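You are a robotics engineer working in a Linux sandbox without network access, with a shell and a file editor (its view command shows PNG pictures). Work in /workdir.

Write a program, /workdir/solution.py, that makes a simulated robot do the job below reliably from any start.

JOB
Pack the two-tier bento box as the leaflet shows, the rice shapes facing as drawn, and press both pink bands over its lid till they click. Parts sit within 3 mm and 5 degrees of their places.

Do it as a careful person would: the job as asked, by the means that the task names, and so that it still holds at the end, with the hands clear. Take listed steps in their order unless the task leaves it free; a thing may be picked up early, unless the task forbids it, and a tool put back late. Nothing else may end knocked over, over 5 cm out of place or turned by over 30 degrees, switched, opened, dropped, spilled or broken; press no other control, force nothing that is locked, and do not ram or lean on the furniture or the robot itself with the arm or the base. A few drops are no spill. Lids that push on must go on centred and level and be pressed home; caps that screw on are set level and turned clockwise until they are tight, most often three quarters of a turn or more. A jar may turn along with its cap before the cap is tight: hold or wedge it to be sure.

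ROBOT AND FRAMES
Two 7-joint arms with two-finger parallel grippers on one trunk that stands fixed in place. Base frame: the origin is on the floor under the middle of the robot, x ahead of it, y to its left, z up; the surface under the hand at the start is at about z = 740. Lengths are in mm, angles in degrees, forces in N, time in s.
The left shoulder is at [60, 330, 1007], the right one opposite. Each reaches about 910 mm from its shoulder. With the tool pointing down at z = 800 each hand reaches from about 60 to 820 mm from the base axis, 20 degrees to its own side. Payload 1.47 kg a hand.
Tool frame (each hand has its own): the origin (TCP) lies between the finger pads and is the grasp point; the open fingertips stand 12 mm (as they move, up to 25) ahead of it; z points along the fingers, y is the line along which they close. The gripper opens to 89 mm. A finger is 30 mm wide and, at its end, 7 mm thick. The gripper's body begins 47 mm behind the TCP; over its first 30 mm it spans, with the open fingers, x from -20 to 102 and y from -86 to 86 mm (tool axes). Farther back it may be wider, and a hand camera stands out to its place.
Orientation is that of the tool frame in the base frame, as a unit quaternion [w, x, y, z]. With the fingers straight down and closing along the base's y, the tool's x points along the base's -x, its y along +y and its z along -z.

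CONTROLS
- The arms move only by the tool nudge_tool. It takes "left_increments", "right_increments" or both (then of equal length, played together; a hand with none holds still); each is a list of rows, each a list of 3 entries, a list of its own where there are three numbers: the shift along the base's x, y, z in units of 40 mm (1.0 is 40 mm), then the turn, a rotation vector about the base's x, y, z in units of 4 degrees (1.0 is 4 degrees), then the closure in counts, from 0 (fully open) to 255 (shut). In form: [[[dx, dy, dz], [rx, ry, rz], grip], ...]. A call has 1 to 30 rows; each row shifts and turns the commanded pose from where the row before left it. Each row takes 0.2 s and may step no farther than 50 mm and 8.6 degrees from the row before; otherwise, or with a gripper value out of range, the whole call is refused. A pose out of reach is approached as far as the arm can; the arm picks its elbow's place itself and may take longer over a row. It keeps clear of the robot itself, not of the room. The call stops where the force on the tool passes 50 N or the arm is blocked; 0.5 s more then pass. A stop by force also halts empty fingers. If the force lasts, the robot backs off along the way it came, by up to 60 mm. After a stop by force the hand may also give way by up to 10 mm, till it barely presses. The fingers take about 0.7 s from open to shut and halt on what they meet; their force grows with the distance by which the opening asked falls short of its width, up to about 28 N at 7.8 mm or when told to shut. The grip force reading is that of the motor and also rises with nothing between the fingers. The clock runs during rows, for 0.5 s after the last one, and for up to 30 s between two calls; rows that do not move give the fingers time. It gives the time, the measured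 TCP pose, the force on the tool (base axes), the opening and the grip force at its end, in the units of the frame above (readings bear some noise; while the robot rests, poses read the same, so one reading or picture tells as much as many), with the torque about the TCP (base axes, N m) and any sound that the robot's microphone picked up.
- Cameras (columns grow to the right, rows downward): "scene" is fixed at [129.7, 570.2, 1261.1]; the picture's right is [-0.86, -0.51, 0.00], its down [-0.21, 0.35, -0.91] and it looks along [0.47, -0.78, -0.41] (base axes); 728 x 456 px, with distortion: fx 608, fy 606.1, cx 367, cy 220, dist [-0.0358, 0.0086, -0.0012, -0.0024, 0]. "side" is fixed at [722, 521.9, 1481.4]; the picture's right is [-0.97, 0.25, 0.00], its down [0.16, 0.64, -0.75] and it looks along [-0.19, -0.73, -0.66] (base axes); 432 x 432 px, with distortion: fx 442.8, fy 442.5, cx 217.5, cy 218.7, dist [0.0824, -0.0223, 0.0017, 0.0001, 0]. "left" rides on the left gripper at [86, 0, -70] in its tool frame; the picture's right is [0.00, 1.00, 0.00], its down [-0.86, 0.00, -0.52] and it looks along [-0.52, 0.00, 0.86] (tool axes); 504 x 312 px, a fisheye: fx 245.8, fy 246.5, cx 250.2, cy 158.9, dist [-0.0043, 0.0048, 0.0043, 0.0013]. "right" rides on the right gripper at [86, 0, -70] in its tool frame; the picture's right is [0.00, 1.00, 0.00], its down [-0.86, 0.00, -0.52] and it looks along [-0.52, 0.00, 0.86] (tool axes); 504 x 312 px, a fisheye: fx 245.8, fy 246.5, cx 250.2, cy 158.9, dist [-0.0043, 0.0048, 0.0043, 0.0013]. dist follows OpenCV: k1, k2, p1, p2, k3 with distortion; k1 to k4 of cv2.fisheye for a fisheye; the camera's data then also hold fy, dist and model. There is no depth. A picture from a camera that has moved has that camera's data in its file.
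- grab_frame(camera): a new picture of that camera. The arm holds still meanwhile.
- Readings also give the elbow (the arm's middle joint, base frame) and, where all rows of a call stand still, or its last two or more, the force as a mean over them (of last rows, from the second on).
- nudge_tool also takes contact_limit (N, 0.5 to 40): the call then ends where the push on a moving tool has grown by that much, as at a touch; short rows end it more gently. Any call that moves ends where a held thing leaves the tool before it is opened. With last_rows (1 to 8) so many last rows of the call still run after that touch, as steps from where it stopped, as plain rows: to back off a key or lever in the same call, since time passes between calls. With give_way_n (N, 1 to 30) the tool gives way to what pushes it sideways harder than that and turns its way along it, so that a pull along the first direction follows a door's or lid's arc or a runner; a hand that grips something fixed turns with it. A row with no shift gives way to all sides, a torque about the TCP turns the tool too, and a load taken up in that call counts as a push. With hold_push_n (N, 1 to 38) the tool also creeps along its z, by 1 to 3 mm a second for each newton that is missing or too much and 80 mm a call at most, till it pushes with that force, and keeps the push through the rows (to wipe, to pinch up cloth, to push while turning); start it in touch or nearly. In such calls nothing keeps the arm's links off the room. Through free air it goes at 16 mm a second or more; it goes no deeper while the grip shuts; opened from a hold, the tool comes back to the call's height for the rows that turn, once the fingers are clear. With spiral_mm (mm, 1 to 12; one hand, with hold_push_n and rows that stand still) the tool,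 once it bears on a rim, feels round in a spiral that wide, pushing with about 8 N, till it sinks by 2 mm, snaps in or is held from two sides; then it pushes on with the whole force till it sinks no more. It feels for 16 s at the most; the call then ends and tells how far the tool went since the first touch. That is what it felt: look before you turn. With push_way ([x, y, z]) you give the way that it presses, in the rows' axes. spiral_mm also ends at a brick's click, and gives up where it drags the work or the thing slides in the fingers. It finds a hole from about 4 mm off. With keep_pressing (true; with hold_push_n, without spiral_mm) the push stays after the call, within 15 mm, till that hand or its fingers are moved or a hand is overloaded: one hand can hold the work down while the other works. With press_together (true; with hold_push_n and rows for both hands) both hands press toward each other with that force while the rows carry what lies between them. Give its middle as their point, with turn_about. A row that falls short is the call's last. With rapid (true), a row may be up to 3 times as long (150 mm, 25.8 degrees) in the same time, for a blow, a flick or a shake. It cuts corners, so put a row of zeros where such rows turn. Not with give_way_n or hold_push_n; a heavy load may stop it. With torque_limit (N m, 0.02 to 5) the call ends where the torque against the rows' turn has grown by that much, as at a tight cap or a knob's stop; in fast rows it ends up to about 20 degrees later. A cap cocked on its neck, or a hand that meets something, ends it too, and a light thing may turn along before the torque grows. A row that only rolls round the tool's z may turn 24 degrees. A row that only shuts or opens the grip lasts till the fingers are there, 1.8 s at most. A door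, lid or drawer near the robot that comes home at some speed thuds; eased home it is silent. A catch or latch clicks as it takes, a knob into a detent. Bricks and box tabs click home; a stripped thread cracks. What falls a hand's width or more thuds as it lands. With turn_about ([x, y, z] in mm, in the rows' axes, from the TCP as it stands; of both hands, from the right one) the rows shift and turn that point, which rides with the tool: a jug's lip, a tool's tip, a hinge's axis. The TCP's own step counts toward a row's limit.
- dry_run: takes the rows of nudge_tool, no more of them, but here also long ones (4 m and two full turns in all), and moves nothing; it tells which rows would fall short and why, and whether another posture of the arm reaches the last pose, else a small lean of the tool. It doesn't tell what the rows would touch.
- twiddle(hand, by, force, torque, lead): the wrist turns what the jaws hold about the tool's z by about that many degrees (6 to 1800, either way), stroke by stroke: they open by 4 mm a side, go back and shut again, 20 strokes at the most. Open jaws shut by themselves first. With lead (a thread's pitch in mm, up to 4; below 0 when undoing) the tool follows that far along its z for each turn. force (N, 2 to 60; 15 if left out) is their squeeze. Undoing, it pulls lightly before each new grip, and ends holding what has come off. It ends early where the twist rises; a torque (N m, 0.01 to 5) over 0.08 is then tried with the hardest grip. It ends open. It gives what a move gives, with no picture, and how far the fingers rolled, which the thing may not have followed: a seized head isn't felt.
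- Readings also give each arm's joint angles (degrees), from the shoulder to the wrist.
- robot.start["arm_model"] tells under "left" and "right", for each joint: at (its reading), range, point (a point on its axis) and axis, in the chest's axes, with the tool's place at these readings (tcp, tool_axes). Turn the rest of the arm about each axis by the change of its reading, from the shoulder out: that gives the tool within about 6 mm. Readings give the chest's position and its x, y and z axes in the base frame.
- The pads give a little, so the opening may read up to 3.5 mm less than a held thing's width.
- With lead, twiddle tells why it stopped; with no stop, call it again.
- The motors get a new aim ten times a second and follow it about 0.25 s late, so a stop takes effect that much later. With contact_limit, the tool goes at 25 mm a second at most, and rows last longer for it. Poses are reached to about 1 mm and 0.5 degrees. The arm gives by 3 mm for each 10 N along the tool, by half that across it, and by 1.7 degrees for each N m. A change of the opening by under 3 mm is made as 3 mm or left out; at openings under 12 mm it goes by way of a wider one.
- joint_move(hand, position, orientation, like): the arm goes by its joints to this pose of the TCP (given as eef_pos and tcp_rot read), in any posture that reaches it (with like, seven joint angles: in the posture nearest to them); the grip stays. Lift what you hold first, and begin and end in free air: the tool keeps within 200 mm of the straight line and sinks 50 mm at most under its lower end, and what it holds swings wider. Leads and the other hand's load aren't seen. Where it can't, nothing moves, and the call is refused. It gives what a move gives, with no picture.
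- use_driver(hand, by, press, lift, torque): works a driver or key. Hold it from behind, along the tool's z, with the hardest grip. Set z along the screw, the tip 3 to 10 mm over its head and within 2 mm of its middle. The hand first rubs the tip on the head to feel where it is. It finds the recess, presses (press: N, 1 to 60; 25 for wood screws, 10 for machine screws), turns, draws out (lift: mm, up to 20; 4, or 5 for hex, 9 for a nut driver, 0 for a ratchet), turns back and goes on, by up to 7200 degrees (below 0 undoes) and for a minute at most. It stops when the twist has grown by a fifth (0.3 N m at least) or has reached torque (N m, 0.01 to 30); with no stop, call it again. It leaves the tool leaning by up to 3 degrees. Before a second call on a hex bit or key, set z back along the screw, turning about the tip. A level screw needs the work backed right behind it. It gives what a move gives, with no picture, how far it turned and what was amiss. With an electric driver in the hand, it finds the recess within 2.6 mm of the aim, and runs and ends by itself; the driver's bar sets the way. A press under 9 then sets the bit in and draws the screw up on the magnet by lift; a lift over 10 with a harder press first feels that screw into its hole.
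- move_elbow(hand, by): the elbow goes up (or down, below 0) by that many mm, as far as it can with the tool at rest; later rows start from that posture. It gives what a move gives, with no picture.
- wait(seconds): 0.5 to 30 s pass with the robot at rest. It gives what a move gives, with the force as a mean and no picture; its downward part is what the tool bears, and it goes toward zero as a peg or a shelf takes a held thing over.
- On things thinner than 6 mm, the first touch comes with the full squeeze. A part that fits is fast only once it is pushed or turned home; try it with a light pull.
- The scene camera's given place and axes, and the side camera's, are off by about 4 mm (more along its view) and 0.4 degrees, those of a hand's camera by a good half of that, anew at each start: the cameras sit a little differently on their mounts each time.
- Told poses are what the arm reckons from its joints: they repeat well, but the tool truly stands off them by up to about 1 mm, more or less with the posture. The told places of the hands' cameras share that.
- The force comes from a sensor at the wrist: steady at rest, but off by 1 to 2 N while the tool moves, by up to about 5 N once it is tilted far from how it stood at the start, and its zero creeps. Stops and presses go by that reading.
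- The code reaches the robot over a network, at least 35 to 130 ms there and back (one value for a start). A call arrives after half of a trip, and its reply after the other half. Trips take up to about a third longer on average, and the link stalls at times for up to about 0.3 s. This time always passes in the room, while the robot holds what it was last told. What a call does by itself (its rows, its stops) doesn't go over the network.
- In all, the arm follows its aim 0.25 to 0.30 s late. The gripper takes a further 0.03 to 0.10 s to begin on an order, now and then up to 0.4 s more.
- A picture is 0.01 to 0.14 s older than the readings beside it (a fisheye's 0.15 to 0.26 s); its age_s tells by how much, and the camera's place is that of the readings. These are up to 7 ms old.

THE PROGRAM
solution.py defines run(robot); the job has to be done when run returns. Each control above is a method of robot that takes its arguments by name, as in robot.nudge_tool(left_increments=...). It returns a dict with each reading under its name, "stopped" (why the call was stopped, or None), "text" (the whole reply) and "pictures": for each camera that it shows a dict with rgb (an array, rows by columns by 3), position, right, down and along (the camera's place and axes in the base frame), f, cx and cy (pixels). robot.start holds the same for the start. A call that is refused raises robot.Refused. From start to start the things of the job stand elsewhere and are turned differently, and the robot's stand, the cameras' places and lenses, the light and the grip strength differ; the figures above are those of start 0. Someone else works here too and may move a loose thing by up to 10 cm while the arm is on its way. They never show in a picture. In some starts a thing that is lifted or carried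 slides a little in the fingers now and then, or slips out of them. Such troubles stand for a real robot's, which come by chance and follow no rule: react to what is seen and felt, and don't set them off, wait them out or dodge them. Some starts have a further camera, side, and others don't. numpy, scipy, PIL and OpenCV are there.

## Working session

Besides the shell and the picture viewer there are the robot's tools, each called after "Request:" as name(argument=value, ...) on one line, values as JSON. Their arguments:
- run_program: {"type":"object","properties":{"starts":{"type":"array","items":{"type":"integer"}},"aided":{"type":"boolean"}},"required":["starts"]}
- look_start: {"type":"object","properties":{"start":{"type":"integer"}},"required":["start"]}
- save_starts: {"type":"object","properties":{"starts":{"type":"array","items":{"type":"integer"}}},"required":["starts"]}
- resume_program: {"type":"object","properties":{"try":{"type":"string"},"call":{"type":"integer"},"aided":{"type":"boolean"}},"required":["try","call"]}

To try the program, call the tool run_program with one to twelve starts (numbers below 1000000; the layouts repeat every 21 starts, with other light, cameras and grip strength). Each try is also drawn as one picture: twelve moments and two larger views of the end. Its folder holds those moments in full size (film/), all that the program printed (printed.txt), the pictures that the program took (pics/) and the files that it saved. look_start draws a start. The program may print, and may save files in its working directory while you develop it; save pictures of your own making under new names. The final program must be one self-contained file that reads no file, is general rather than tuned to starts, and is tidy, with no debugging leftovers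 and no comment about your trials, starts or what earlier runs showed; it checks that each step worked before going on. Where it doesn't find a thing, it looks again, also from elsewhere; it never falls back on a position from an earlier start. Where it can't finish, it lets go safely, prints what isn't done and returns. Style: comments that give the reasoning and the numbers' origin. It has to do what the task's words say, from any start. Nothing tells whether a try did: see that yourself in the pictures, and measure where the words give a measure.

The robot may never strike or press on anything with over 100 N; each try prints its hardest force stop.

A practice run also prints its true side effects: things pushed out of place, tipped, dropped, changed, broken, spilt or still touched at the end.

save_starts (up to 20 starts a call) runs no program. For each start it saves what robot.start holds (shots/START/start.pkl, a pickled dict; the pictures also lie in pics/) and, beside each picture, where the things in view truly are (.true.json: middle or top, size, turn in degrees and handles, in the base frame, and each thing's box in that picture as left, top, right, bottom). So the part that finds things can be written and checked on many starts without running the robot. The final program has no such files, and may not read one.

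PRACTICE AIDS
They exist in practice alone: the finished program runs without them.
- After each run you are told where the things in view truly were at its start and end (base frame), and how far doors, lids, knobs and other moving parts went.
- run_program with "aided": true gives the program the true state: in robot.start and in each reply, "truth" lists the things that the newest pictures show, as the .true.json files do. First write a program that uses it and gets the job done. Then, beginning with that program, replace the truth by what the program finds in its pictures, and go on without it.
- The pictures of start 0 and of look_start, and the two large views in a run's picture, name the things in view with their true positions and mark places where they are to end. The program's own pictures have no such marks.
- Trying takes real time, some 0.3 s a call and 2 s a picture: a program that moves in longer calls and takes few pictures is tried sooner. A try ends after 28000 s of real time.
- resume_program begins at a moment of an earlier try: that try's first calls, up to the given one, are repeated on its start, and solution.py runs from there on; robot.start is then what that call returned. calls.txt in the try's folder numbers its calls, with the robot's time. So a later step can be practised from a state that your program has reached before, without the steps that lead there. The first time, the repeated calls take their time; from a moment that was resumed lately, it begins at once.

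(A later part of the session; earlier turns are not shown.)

View /workdir/v/a.png

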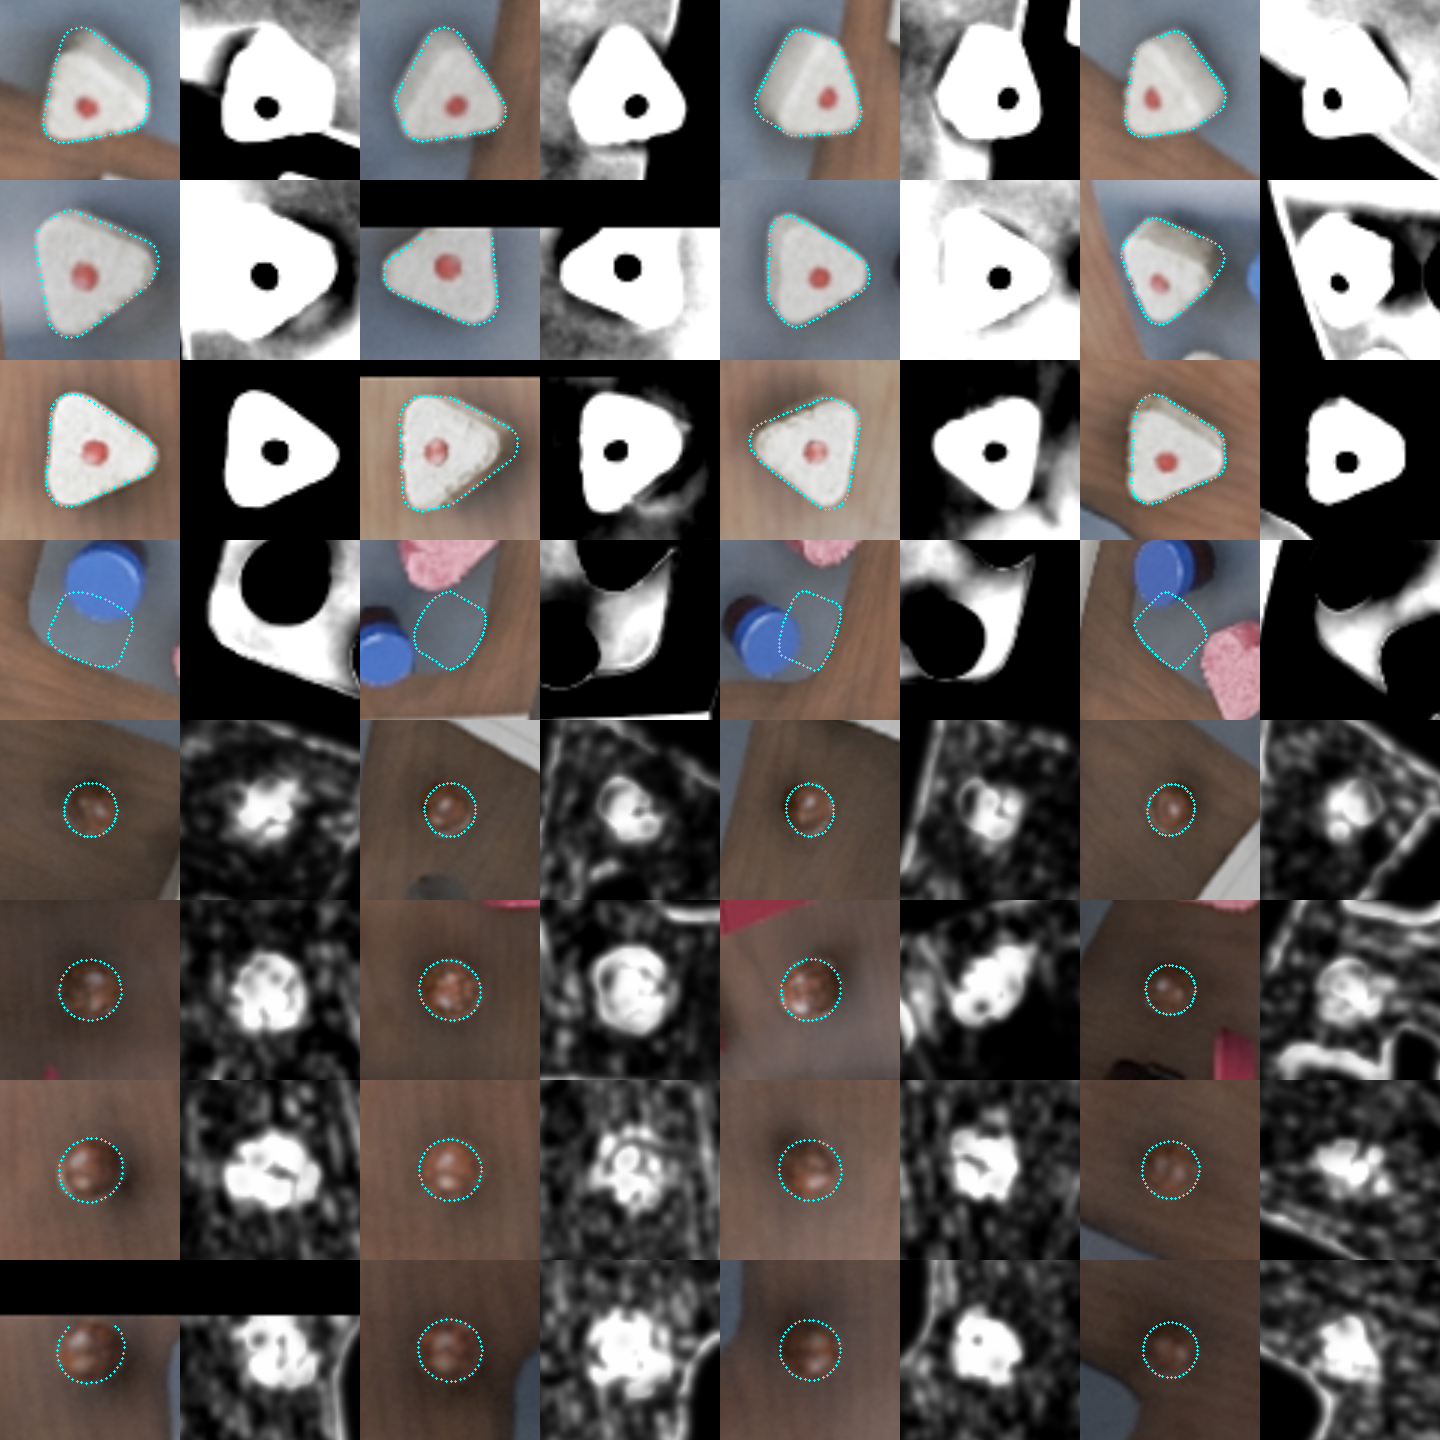

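```bash
cd /workdir && ls && wc -l src/*.py
```

```text
bento.py
build.sh
cal.py
cam.py
det.py
dims.py
ds.pkl
ds.py
dv.py
e1.py
e10.py
e11.py
e12.py
e13.py
e14.py
e15.py
e16.py
e17.py
e18.py
e2.py
e3.py
e4.py
e5.py
e6.py
e7.py
e8.py
e9.py
fcal.pkl
fcal.py
fcal2.py
leaf.py
lf1.py
lf2.py
mk.sh
mm.py
mont.py
off.py
pics
runs
shots
solution.py
src
start0
t.py
tr.py
v
worlds.pkl
xlib.py
   88 src/a_base.py
  150 src/b_shapes.py
  274 src/c_camera.py
  188 src/d_world.py
  241 src/e_arm.py
  941 total
```

```bash
cd /workdir && cat src/a_base.py src/b_shapes.py
```

```text
"""Packs the two-tier bento box as its leaflet shows.

The hand cameras survey the table and every part is fitted to its outline in the pictures. The
box is carried to a clear place that both arms reach. Each part is then fetched with a grasp that
is planned round its neighbours, set down on the way where it has to be gripped otherwise, put in
its place, measured there and corrected if need be. Lengths are in mm, angles in degrees, forces
in N; a pose is a 4 x 4 matrix in the base frame unless its name says otherwise.
"""
import itertools
from functools import lru_cache

import cv2
import numpy as np
from scipy import ndimage
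from scipy.linalg import block_diag
from scipy.optimize import least_squares
from scipy.sparse.csgraph import dijkstra
from scipy.spatial import ConvexHull, cKDTree
from scipy.spatial.transform import Rotation

TABLE = 740.0
UP = np.array([0.0, 0.0, 1.0])


class Setback(Exception):
    """A step did not work out; the job looks again and has another go."""


# ---------------------------------------------------------------------------------------- poses

def shift(x=0.0, y=0.0, z=0.0):
    pose = np.eye(4)
    pose[:3, 3] = x, y, z
    return pose


def turn(x=0.0, y=0.0, z=0.0):
    """The pose of a rotation vector."""
    pose = np.eye(4)
    pose[:3, :3] = cv2.Rodrigues(np.radians([x, y, z], dtype=float))[0]
    return pose


def inverse(pose):
    return np.linalg.inv(pose)


def carry(pose, points):
    return points @ pose[:3, :3].T + pose[:3, 3]


def unit(vectors):
    return vectors / np.maximum(np.linalg.norm(vectors, axis=-1, keepdims=True), 1e-9)


def rotation_between(a, b):
    """The rotation vector, in base axes, that turns pose a into pose b."""
    return Rotation.from_matrix(b[:3, :3] @ a[:3, :3].T).as_rotvec(degrees=True)


def distance(a, b):
    return np.linalg.norm(a[:3, 3] - b[:3, 3])


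def yaw_of(pose):
    return np.degrees(np.arctan2(pose[1, 0] - pose[0, 1], pose[0, 0] + pose[1, 1]))


def tilt_of(pose):
    return np.degrees(np.arccos(np.clip(pose[2, 2], -1, 1)))


def wrap(angle, period=360):
    return (angle + period / 2) % period - period / 2


def about(point, rotation):
    """The motion that turns about a point."""
    return shift(*point) @ rotation @ shift(*-np.asarray(point))


def ramp(value, zero, one):
    return np.clip((value - zero) / (one - zero), 0, 1)


# Fingers straight down, closing along y.
DOWN = turn(y=180)


# --------------------------------------------------------------------------------------- shapes
# Each part is a few convex pieces, with its origin in the middle of its foot. The sizes were
# measured on the parts with the hand cameras and the jaws.

def prism(circles, levels):
    """Corners of the hull of circles (x, y, radius), at levels (z, how far drawn in)."""
    angles = np.radians(np.arange(0, 360, 11.25))
    points = np.array([(x + max(r - inset, 0) * np.cos(a), y + max(r - inset, 0) * np.sin(a), z)
                       for x, y, r in circles for z, inset in levels for a in angles])
    flat = len(levels) == 1
    return points[ConvexHull(points[:, :2] if flat else points).vertices]


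def slab(half_x, half_y, heights, round_by=0.0, x=0.0, y=0.0):
    corners = [(x + i * (half_x - round_by), y + j * (half_y - round_by), round_by)
               for i in (-1, 1) for j in (-1, 1)]
    return prism(corners, [(z, 0) for z in heights])


def lathe(profile):
    """A body of revolution from its (radius, z) pairs."""
    return prism([(0, 0, 50)], [(z, 50 - r) for r, z in profile])


def ball(radius, middle):
    """A ball whose middle stands so high over its flat foot."""
    rise = np.linspace(np.arcsin(-middle / radius), np.pi / 2, 14)
    return lathe(zip(radius * np.cos(rise), middle + radius * np.sin(rise)))


def walls(foot, rim):
    """Floor and 4 mm walls of the box or the tier."""
    return ([slab(87, 48, (foot, foot + 4))]
            + [slab(2, 48, (foot, rim), x=85 * s) for s in (-1, 1)]
            + [slab(87, 2, (foot, rim), y=46 * s) for s in (-1, 1)])


def skin(corners, step):
    """Points about a step apart all over a convex piece."""
    points = [corners]
    for triangle in corners[ConvexHull(corners).simplices]:
        n = int(np.ptp(triangle, axis=0).max() * 1.5 / step) + 1
        i, j = np.triu_indices(n + 1)
        points.append(np.stack([i, j - i, n - j], 1) / n @ triangle)
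    points = np.vstack(points)
    return points[np.unique(np.round(points / step), axis=0, return_index=True)[1]]


class Shape:
    """looks: (colour, piece) pairs whose outlines show in a picture. solids: what is in the way.
    section: the height at which the part is searched for. repeat: the turn after which it looks
    the same, 0 if it is round. sides: the turns that lay it on each side that it may fall on."""

    def __init__(self, looks, section, repeat, solids=None, sides=(), step=2.0):
        self.looks, self.section, self.repeat, self.sides = looks, section, repeat, sides
        self.solids = solids or [piece for _, piece in looks]
        self.bounds = np.array([(piece.min(0), piece.max(0)) for piece in self.solids])
        self.corners = np.vstack(self.solids)
        self.skin = np.vstack([skin(piece, step) for piece in self.solids])
        self.height = self.corners[:, 2].max()
        self.middle = np.array([0, 0, self.height / 2])
        self.radius = np.linalg.norm(self.corners[:, :2], axis=1).max()


RICE_LEVELS = [(0, 2.5), (1, .7), (3, 0), (23, 0), (25.2, .8), (26.2, 2.5)]
# The leaflet leans back by 30 degrees, and others stand in line with it. The origin is its
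# lower right corner.
LEAFLETS = np.array([(x, y, z) for y in (0, 900) for x, z in ((0, 0), (150, 260), (170, 0))], float)

LYING = turn(x=90)

SHAPES = {
    'leaflets': Shape([], 0, 360, [LEAFLETS], step=7),
    'tray': Shape([('slate', slab(160, 87, (0, 9), 14))], 9, 180, step=4),
    'box': Shape([('red', slab(83.2, 44.4, (44.3,), 1.5))], 44, 180,
                 walls(0, 45) + [slab(11, 54, (1, 8), x=55 * s) for s in (-1, 1)]),
    'tier': Shape([('red', slab(83.2, 44.4, (50.3,), 1.5))], 50, 180, walls(6, 51) + [slab(82, 43, (0, 6))]),
    'lid': Shape([('red', slab(24, 7, (14, 39), 1.5)), ('black', slab(87, 48, (6, 14), 5))], 30, 180,
                 [slab(24, 7, (14, 39)), slab(87, 48, (0, 15))]),
    'band': Shape([('pink', slab(11, 53, (92, 100)))]
                  + [('pink', slab(11, 2, (0, 92), y=51 * s)) for s in (-1, 1)], 96, 180),
    'divider': Shape([('green', slab(2, 43.5, (0, 33)))], 28, 180),
    'rack': Shape([], 0, 180, [slab(85, 32, (0, 22))]),
    # Two lobes and a tip; the tip points along -y.
    'heart': Shape([('pink', prism([(10.3 * s, 8.3, 12), (0, -15.7, 4.7)], RICE_LEVELS)) for s in (-1, 1)],
                   16, 360, sides=[LYING @ turn(z=roll) for roll in (-50.6, 50.6, 180)]),
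    # The origin is under its red dot, and one corner points along +y.
    'triangle': Shape([('white', prism([(-14.2, -8.2, 8.5), (14.2, -8.2, 8.5), (0, 16.4, 8.5)], RICE_LEVELS)),
                       ('red', lathe([(5, 26), (5, 26.4)]))], 16, 120, sides=[LYING]),
    'cup': Shape([('orange', lathe([(14.7, 0), (20.2, 20)]))], 15, 0, sides=[turn(x=75)]),
    'roll': Shape([('yellow', lathe([(16.5, 0), (17.6, 1.2), (17.6, 24.6), (16.5, 25.8)]))], 16, 0, sides=[LYING]),
    'pot': Shape([('blue', lathe([(14.7, 18), (14.7, 27), (13.7, 28)])), ('sauce', lathe([(12, 0), (12, 18)]))],
                 22, 0, sides=[turn(x=82)]),
    'fish cake': Shape([('white', lathe([(16, 0), (16.9, 1), (16.9, 19), (16, 20)]))], 15, 0, sides=[LYING]),
    'tomato': Shape([('tomato', ball(12.9, 12))], 13, 0),
    'meatball': Shape([('brown', ball(13.2, 12.3))], 13, 0),
}
BALLS = ('tomato', 'meatball')
FOOD = ('roll', 'cup', 'pot', 'heart', 'triangle', 'fish cake') + BALLS


class Thing:
    def __init__(self, kind, pose):
        self.kind, self.shape, self.pose = kind, SHAPES[kind], pose
        self.score = 0.0
        # Pictures taken since it last moved.
        self.pictures = []
        self.skinned = None, None

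    @property
    def skin(self):
        """Points all over it, and their lowest and highest coordinates."""
        if self.skinned[0] is not self.pose:
            points = carry(self.pose, self.shape.skin)
            self.skinned = self.pose, (points, points.min(0), points.max(0))
        return self.skinned[1]

    @property
    def middle(self):
        return carry(self.pose, self.shape.middle)


# ---------------------------------------------------------------------------------- the gripper

def tip_ahead(opening):
    """How far the fingertips stand ahead of the TCP: the fingers swing on 55 mm links."""
    return np.sqrt(55 ** 2 - (opening / 2 - 8.93) ** 2) - 29.94


@lru_cache(maxsize=None)
def hand_boxes(opening):
    """Low and high corners of boxes round the gripper, in the tool frame, as the other hand's
    camera shows it. The first eight are the fingers and their links."""
    pad, tip = opening / 2, tip_ahead(opening)
    finger = [((-15.5, pad, tip - 40), (15.5, pad + 7, tip)),
              ((-8, pad, tip - 42), (8, pad + 13.2, tip - 7.5)),
              ((-15, pad, tip - 64), (15, pad + 17, tip - 40)),
              ((-8, pad, -90), (8, 55 + .36 * opening, tip - 50))]
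    mirrored = [((x0, -y1, z0), (x1, -y0, z1)) for (x0, y0, z0), (x1, y1, z1) in finger]
    body = [((-25, -53, -100), (31, 53, -47)), ((-38, -55, -180), (38, 55, -100)),
            ((-40, -40, -303), (40, 40, -180)), ((-57, -17, -123), (-30, 17, -80))]
    camera = [((73, -15, -101), (112, 15, -63)), ((30, -6, -128), (85, 6, -85))]
    return np.array(finger + mirrored + body + camera)


def box_corners(boxes):
    pick = np.array(list(itertools.product((0, 1), repeat=3)))
    return boxes[:, pick, np.arange(3)]
```

```bash
cd /workdir && cat src/c_camera.py
```

```text
# ------------------------------------------------------------------------------------- pictures

# Colours after white balance, as angle and length of (log R/G, log B/G) and as brightness:
# (hue, its spread, least and most length, least and most brightness), read off the parts.
COLOURS = {
    'red': (-3, 11, .40, 9, 20, 999),
    'tomato': (-8, 9, .60, 9, 50, 999),
    'orange': (-27, 14, .58, 9, 30, 999),
    'brown': (-22, 14, .22, 1.1, 10, 999),
    'yellow': (-78, 18, .55, 9, 40, 999),
    'green': (-128, 32, .25, 9, 15, 999),
    'blue': (122, 30, .50, 9, 30, 999),
    'slate': (130, 40, .08, .50, 25, 200),
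    'pink': (19, 15, .17, 9, 50, 999),
    'white': (0, 999, -1, .20, 80, 999),
    'black': (0, 999, -1, .20, -99, 85),
    'sauce': (0, 999, -1, 9, -99, 36),
}
# The camera's nominal place on the gripper; the columns are the picture's right, down and along.
MOUNT = shift(86, 0, -70) @ turn(y=-31.16) @ turn(z=90)
# Edges of one open finger that show against anything (tool frame), and how many points on each.
FINGER_EDGES = [((-10.99, 44.83, 11.74), (9.01, 44.74, 11.63), 20),
                ((-13.92, 44.43, 7.01), (-13.43, 44.20, -17.97), 24),
                ((16.35, 51.18, 9.12), (16.87, 50.85, 1.16), 10),
                ((10.75, 56.38, -7.17), (11.45, 55.89, -19.17), 14),
                ((15.08, 50.00, 11.35), (15.04, 47.80, 11.36), 5)]


def fisheye(lens, points):
    """Pixels of points in the camera's own frame."""
    across = np.maximum(np.hypot(points[..., 0], points[..., 1]), 1e-9)
    angle = np.arctan2(across, points[..., 2])
    square, k = angle * angle, lens['dist']
    scale = angle * (1 + square * (k[0] + square * (k[1] + square * (k[2] + square * k[3])))) / across
    return np.stack([lens['f'] * scale * points[..., 0] + lens['cx'],
                     lens['fy'] * scale * points[..., 1] + lens['cy']], -1)


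def sample(image, pixels):
    pixels = pixels.astype(np.float32)
    return cv2.remap(image, pixels[..., 0], pixels[..., 1], cv2.INTER_LINEAR)


def peak(rows, index):
    """Where the parabola through each row's entry and its two neighbours peaks."""
    index = np.clip(index, 1, rows.shape[1] - 2)
    a, b, c = (rows[np.arange(len(rows)), index + i] for i in (-1, 0, 1))
    return index + np.clip((a - c) / (2 * np.minimum(a - 2 * b + c, -1e-6)), -1, 1)


def find_mount(frames):
    """The camera's true place on the gripper, from where the open fingers show. In the mean of
    many frames the room blurs away and the dark fingers stay sharp."""
    grey = np.mean([frame['rgb'].mean(2) for frame in frames], 0)
    edges = [(np.linspace(a, b, n) * (1, s, 1), s) for s in (-1, 1) for a, b, n in FINGER_EDGES]
    points = np.vstack([p for p, _ in edges])
    along = np.vstack([np.gradient(p, axis=0) for p, _ in edges])
    middles = np.vstack([np.tile((5, 47 * s, -5), (len(p), 1)) for p, s in edges])

    def mount(error):
        return MOUNT @ shift(*error[:3]) @ turn(*-error[3:])

    def pixels(error, which=points):
        return fisheye(frames[0], carry(inverse(mount(error)), which))

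    error = np.zeros(6)
    for reach in (14, 6, 3, 2):
        at = pixels(error)
        normal = unit(pixels(error, points + along) - at)[:, ::-1] * (-1, 1)
        normal *= np.sign(((at - pixels(error, middles)) * normal).sum(1))[:, None]
        steps = np.arange(-reach - 1, reach + 1.1, .25)
        line = at[:, None] + normal[:, None] * steps[:, None]
        profile = ndimage.map_coordinates(grey, [line[..., 1], line[..., 0]])
        rise = profile[:, 6:] - profile[:, :-6]
        seen = at + normal * (steps[3] + .25 * peak(rise, rise.argmax(1)))[:, None]
        # Mounts are off by about 2.5 mm and 0.25 degrees; edges are good to 0.6 px.
        error = least_squares(lambda e: np.r_[((pixels(e) - seen) * normal).sum(1),
                                              .6 * e[:3] / 2.5, .6 * e[3:] / .25],
                              error, loss='soft_l1', f_scale=.5).x
    return mount(error)


def find_white(frames):
    """Gains that make paper and plaster neutral. They are the pale things that stand behind the
    parts; glare on the wood would mislead."""
    behind = np.mgrid[900:1400:15, -700:600:15, TABLE:TABLE + 1].reshape(3, -1).T
    pale = []
    for frame in frames:
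        pixels = fisheye(frame, carry(inverse(frame['tool'] @ MOUNT), behind))
        inside = (np.abs(pixels - (250, 100)) < (215, 92)).all(1)
        pale.append(frame['rgb'][tuple(pixels[inside, ::-1].astype(int).T)] + 1.0)
    pale = np.vstack(pale)
    pale = pale[(pale.min(1) > .7 * pale.max(1)) & (pale.max(1) < 250) & (pale.min(1) > 100)]
    return np.median(pale.mean(1, keepdims=True) / pale, 0) if len(pale) > 30 else np.ones(3)


class Picture:
    """A hand camera's frame, to which the tool's pose and opening of that moment were added."""

    def __init__(self, frame, mount, white):
        self.lens, self.tool = frame, frame['tool']
        self.pose = self.tool @ mount
        self.eye, self.to_camera = self.pose[:3, 3], inverse(self.pose)
        self.rgb = (frame['rgb'] * white).astype(np.float32)
        smooth = cv2.GaussianBlur(self.rgb, (0, 0), .7)
        logs = np.log(smooth + 8)
        a, b = logs[..., 0] - logs[..., 1], logs[..., 2] - logs[..., 1]
        self.hue, self.vivid, self.bright = np.degrees(np.arctan2(b, a)), np.hypot(a, b), smooth.max(2)
        self.shares = {}
        # The lens lights a circle of 265 px; the fingers and the gripper's body hide the rest.
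        self.clear = np.zeros(self.hue.shape, np.uint8)
        cv2.circle(self.clear, (round(frame['cx']), round(frame['cy'])), 255, 1, -1)
        self.clear[:2] = self.clear[292:] = self.clear[:, :3] = self.clear[:, -3:] = 0
        for box in box_corners(hand_boxes(round(frame['opening']))[:8]):
            self.paint(self.clear, carry(self.tool, box), 0, 2)

    def pixels(self, points):
        return fisheye(self.lens, carry(self.to_camera, points))

    def share(self, colour):
        """How much each pixel is of that colour, 0 to 1."""
        if colour not in self.shares:
            hue, spread, dull, vivid, dark, bright = COLOURS[colour]
            share = ramp(np.abs(wrap(self.hue - hue)), 1.3 * spread, .7 * spread)
            share *= ramp(self.vivid, dull - .05, dull + .05) * ramp(self.vivid, vivid + .05, vivid - .05)
            share *= ramp(self.bright, dark - 12, dark + 12) * ramp(self.bright, bright + 12, bright - 12)
            if colour == 'brown':
                # Wood in shadow is as brown as the meatball, but neither speckled nor glossy.
                grey = np.log(self.rgb.sum(2) + 24)
                speckle = np.abs(cv2.GaussianBlur(grey, (0, 0), 1) - cv2.GaussianBlur(grey, (0, 0), 2.5))
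                speckle = cv2.GaussianBlur(np.minimum(speckle, .08), (0, 0), 1.5)
                share = cv2.GaussianBlur(share, (0, 0), 1.5) * ramp(speckle, .005, .04)
            self.shares[colour] = share.astype(np.float32)
        return self.shares[colour]

    def outline(self, corners, step):
        """Points a step apart on a convex piece's outline, with their outward normals."""
        rays = corners - self.eye
        ahead = unit(unit(rays).mean(0))
        right = unit(np.cross(ahead, (.31, .89, .33)))
        flat = rays @ np.array([right, np.cross(ahead, right)]).T / np.maximum(rays @ ahead, 1)[:, None]
        loop = corners[cv2.convexHull(flat.astype(np.float32), returnPoints=False)[:, 0]]
        sides = np.roll(loop, -1, 0) - loop
        # Lengths as they show: a side that runs along the ray gets no points.
        lengths = np.linalg.norm(np.cross(sides, unit(loop - self.eye)), axis=1) + 1e-9
        ends = np.cumsum(lengths)
        at = np.arange(min(step, ends[-1]) / 2, ends[-1], step)
        side = np.searchsorted(ends, at)
        points = loop[side] + sides[side] * (1 - (ends[side] - at) / lengths[side])[:, None]
        return points, unit(np.cross(sides[side], points - self.eye))

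    def paint(self, mask, corners, value, grow):
        points, _ = self.outline(corners, 3)
        if carry(self.to_camera, points)[:, 2].max() > 0:
            polygon = [np.round(self.pixels(points)).astype(np.int32)]
            cv2.fillPoly(mask, polygon, value)
            cv2.polylines(mask, polygon, True, value, 2 * grow)

    def shows(self, points):
        pixels = np.round(self.pixels(points)).astype(int)
        rows, columns = self.clear.shape
        return self.clear[np.clip(pixels[..., 1], 0, rows - 1), np.clip(pixels[..., 0], 0, columns - 1)] > 0


def hidden(points, eye, things, grow=.5):
    """Which points have one of the things between them and the eye."""
    result = np.zeros(len(points), bool)
    for thing in things:
        to_thing = inverse(thing.pose)
        start = carry(to_thing, points)[:, None]
        way = carry(to_thing, eye) - start
        way = np.where(np.abs(way) < 1e-6, 1e-6, way)
        low = (thing.shape.bounds[:, 0] - grow - start) / way
        high = (thing.shape.bounds[:, 1] + grow - start) / way
        enter, leave = np.minimum(low, high).max(2), np.maximum(low, high).min(2)
        result |= ((np.maximum(enter, .01) < leave) & (enter < 1)).any(1)
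    return result


# ------------------------------------------------------------------------------------- fitting

# How far a fit may stray from its start: x, y, z, then the turns about them.
STANDING = np.array([30, 30, .02, .02, .02, 60])
ROUGH = np.array([30, 30, 2, .02, .02, 60])
FREE = np.array([30, 30, 10, 25, 25, 60])
# Brightness counts half as much as colour, since shadows and glare make edges too.
EDGE_WEIGHTS = (np.eye(3) - .5 / 3).astype(np.float32)


def visible_outline(thing, pose, picture, others):
    """For each colour the points of a thing's outline that a picture shows, with normals."""
    pieces = [(colour, carry(pose, piece)) for colour, piece in thing.shape.looks]
    step = np.clip(thing.shape.radius / 12, 2, 8)
    outlines = [picture.outline(piece, step) for _, piece in pieces]
    for i, ((colour, _), (points, normals)) in enumerate(zip(pieces, outlines)):
        keep = picture.shows(points + 2 * normals) & picture.shows(points)
        if not keep.any():
            continue
        keep &= ~hidden(points, picture.eye, others)
        probes = picture.pixels(points + normals)
        for j, (loop, _) in enumerate(outlines):
            # A piece that stands on another colour keeps its outline there.
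            if j != i and (pieces[j][0] == colour or j < i):
                polygon = picture.pixels(loop).astype(np.float32)
                keep &= [cv2.pointPolygonTest(polygon, tuple(p), False) < 0 for p in probes.tolist()]
        if keep.any():
            yield colour, points[keep], normals[keep]


def find_edges(picture, colour, points, normals, reach):
    """Looks across an outline, up to reach px, for the step from a colour to anything else.
    Returns the offsets in px, px per mm, how well each step fits, and the colour's step at the
    outline itself, both 0 to 1."""
    at = picture.pixels(points)
    across = picture.pixels(points + normals) - at
    scale = np.linalg.norm(across, axis=1)
    steps = np.arange(-reach - 3, reach + 3.1, .5)
    line = at[:, None] + unit(across)[:, None] * steps[:, None]
    rise = ndimage.gaussian_filter1d(sample(picture.rgb, line), 1.4, axis=1, order=1)
    rise = 2 * np.linalg.norm(rise @ EDGE_WEIGHTS, axis=2)[:, 6:-6]
    share = ndimage.uniform_filter1d(sample(picture.share(colour), line), 5, axis=1)
    inside, outside = share[:, 2:-10], share[:, 10:-2]
    contrast = .15 + .25 * inside + .6 * np.maximum(inside - outside, 0)
    steps = steps[6:-6]
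    crest = rise >= ndimage.maximum_filter1d(rise, 3, axis=1)
    crest[:, [0, -1]] = False
    merit = crest * np.sqrt(rise) * contrast * np.exp(-.5 * (steps / reach) ** 2)
    best, rows = merit.argmax(1), np.arange(len(at))
    quality = crest[rows, best] * ramp(rise[rows, best], 1, 9) * contrast[rows, best]
    return steps[0] + .5 * peak(rise, best), scale, quality, (inside - outside)[:, len(steps) // 2]


class Fit:
    """edges: the share of the outline that lies on an edge. contrast: how much more of the
    thing's colour shows just inside the outline than just outside. points: how many were seen."""

    def __init__(self, pose, edges=0.0, contrast=0.0, points=0):
        self.pose, self.edges, self.contrast, self.points = pose, edges, contrast, points
        self.merit = max(contrast, 0) * edges ** .5


def fit(thing, start, pictures, others, freedom, reaches=(6, 4, 2.5, 2, 2), anchor=None, axes=np.eye(3)):
    """Moves a pose until the thing's outlines lie on edges. The arm's told pose errs by about
    0.5 mm and 0.3 degrees, so the thing may show a little aside in each picture. It may not in
    the anchor picture: the pose then holds for the tool as it stood for that one."""
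    others = [o for o in others if o is not thing and o.kind not in ('leaflets', 'tray')
              and distance(o.pose, start) < o.shape.radius + 220]
    slack = [.01 if p is anchor else .5 + .005 * np.linalg.norm(p.eye - start[:3, 3]) for p in pictures]
    frame = np.kron(np.eye(2), axes)
    prior = block_diag(frame @ np.diag(1.0 / freedom ** 2) @ frame.T, np.diag(np.repeat(slack, 3) ** -2.0))
    pose, moved = start, np.zeros(len(prior))
    for reach in reaches:
        middle, rows = carry(pose, thing.shape.middle), []
        for i, picture in enumerate(pictures):
            aside = slice(6 + 3 * i, 9 + 3 * i)
            for colour, points, normals in visible_outline(thing, shift(*moved[aside]) @ pose, picture, others):
                offset, scale, quality, contrast = find_edges(picture, colour, points, normals, reach)
                slope = np.zeros((len(points), len(moved)))
                slope[:, :3] = slope[:, aside] = normals
                slope[:, 3:6] = np.radians(np.cross(points - middle, normals))
                rows.append(np.c_[offset, quality, contrast, slope * scale[:, None]])
        if not rows:
            return Fit(pose)
        rows = np.vstack(rows)
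        (offset, quality, contrast), slope, step = rows.T[:3], rows[:, 3:], np.zeros(len(moved))
        for spread in np.array([1, .6, .35, .25]) * reach:
            # Neighbouring points share their errors, so each counts as good to 2 px only.
            weight = quality / (1 + ((offset - slope @ step) / spread) ** 2) / 4
            step = np.linalg.solve(slope.T * weight @ slope + prior, slope.T * weight @ offset - prior @ moved)
        moved += step
        pose = shift(*step[:3]) @ about(middle, turn(*step[3:6])) @ pose
    on_edge = quality * np.exp(-.5 * ((offset - slope @ step) / .7) ** 2)
    return Fit(pose, on_edge.mean(), contrast.sum() / (len(rows) + 10), len(rows))
```

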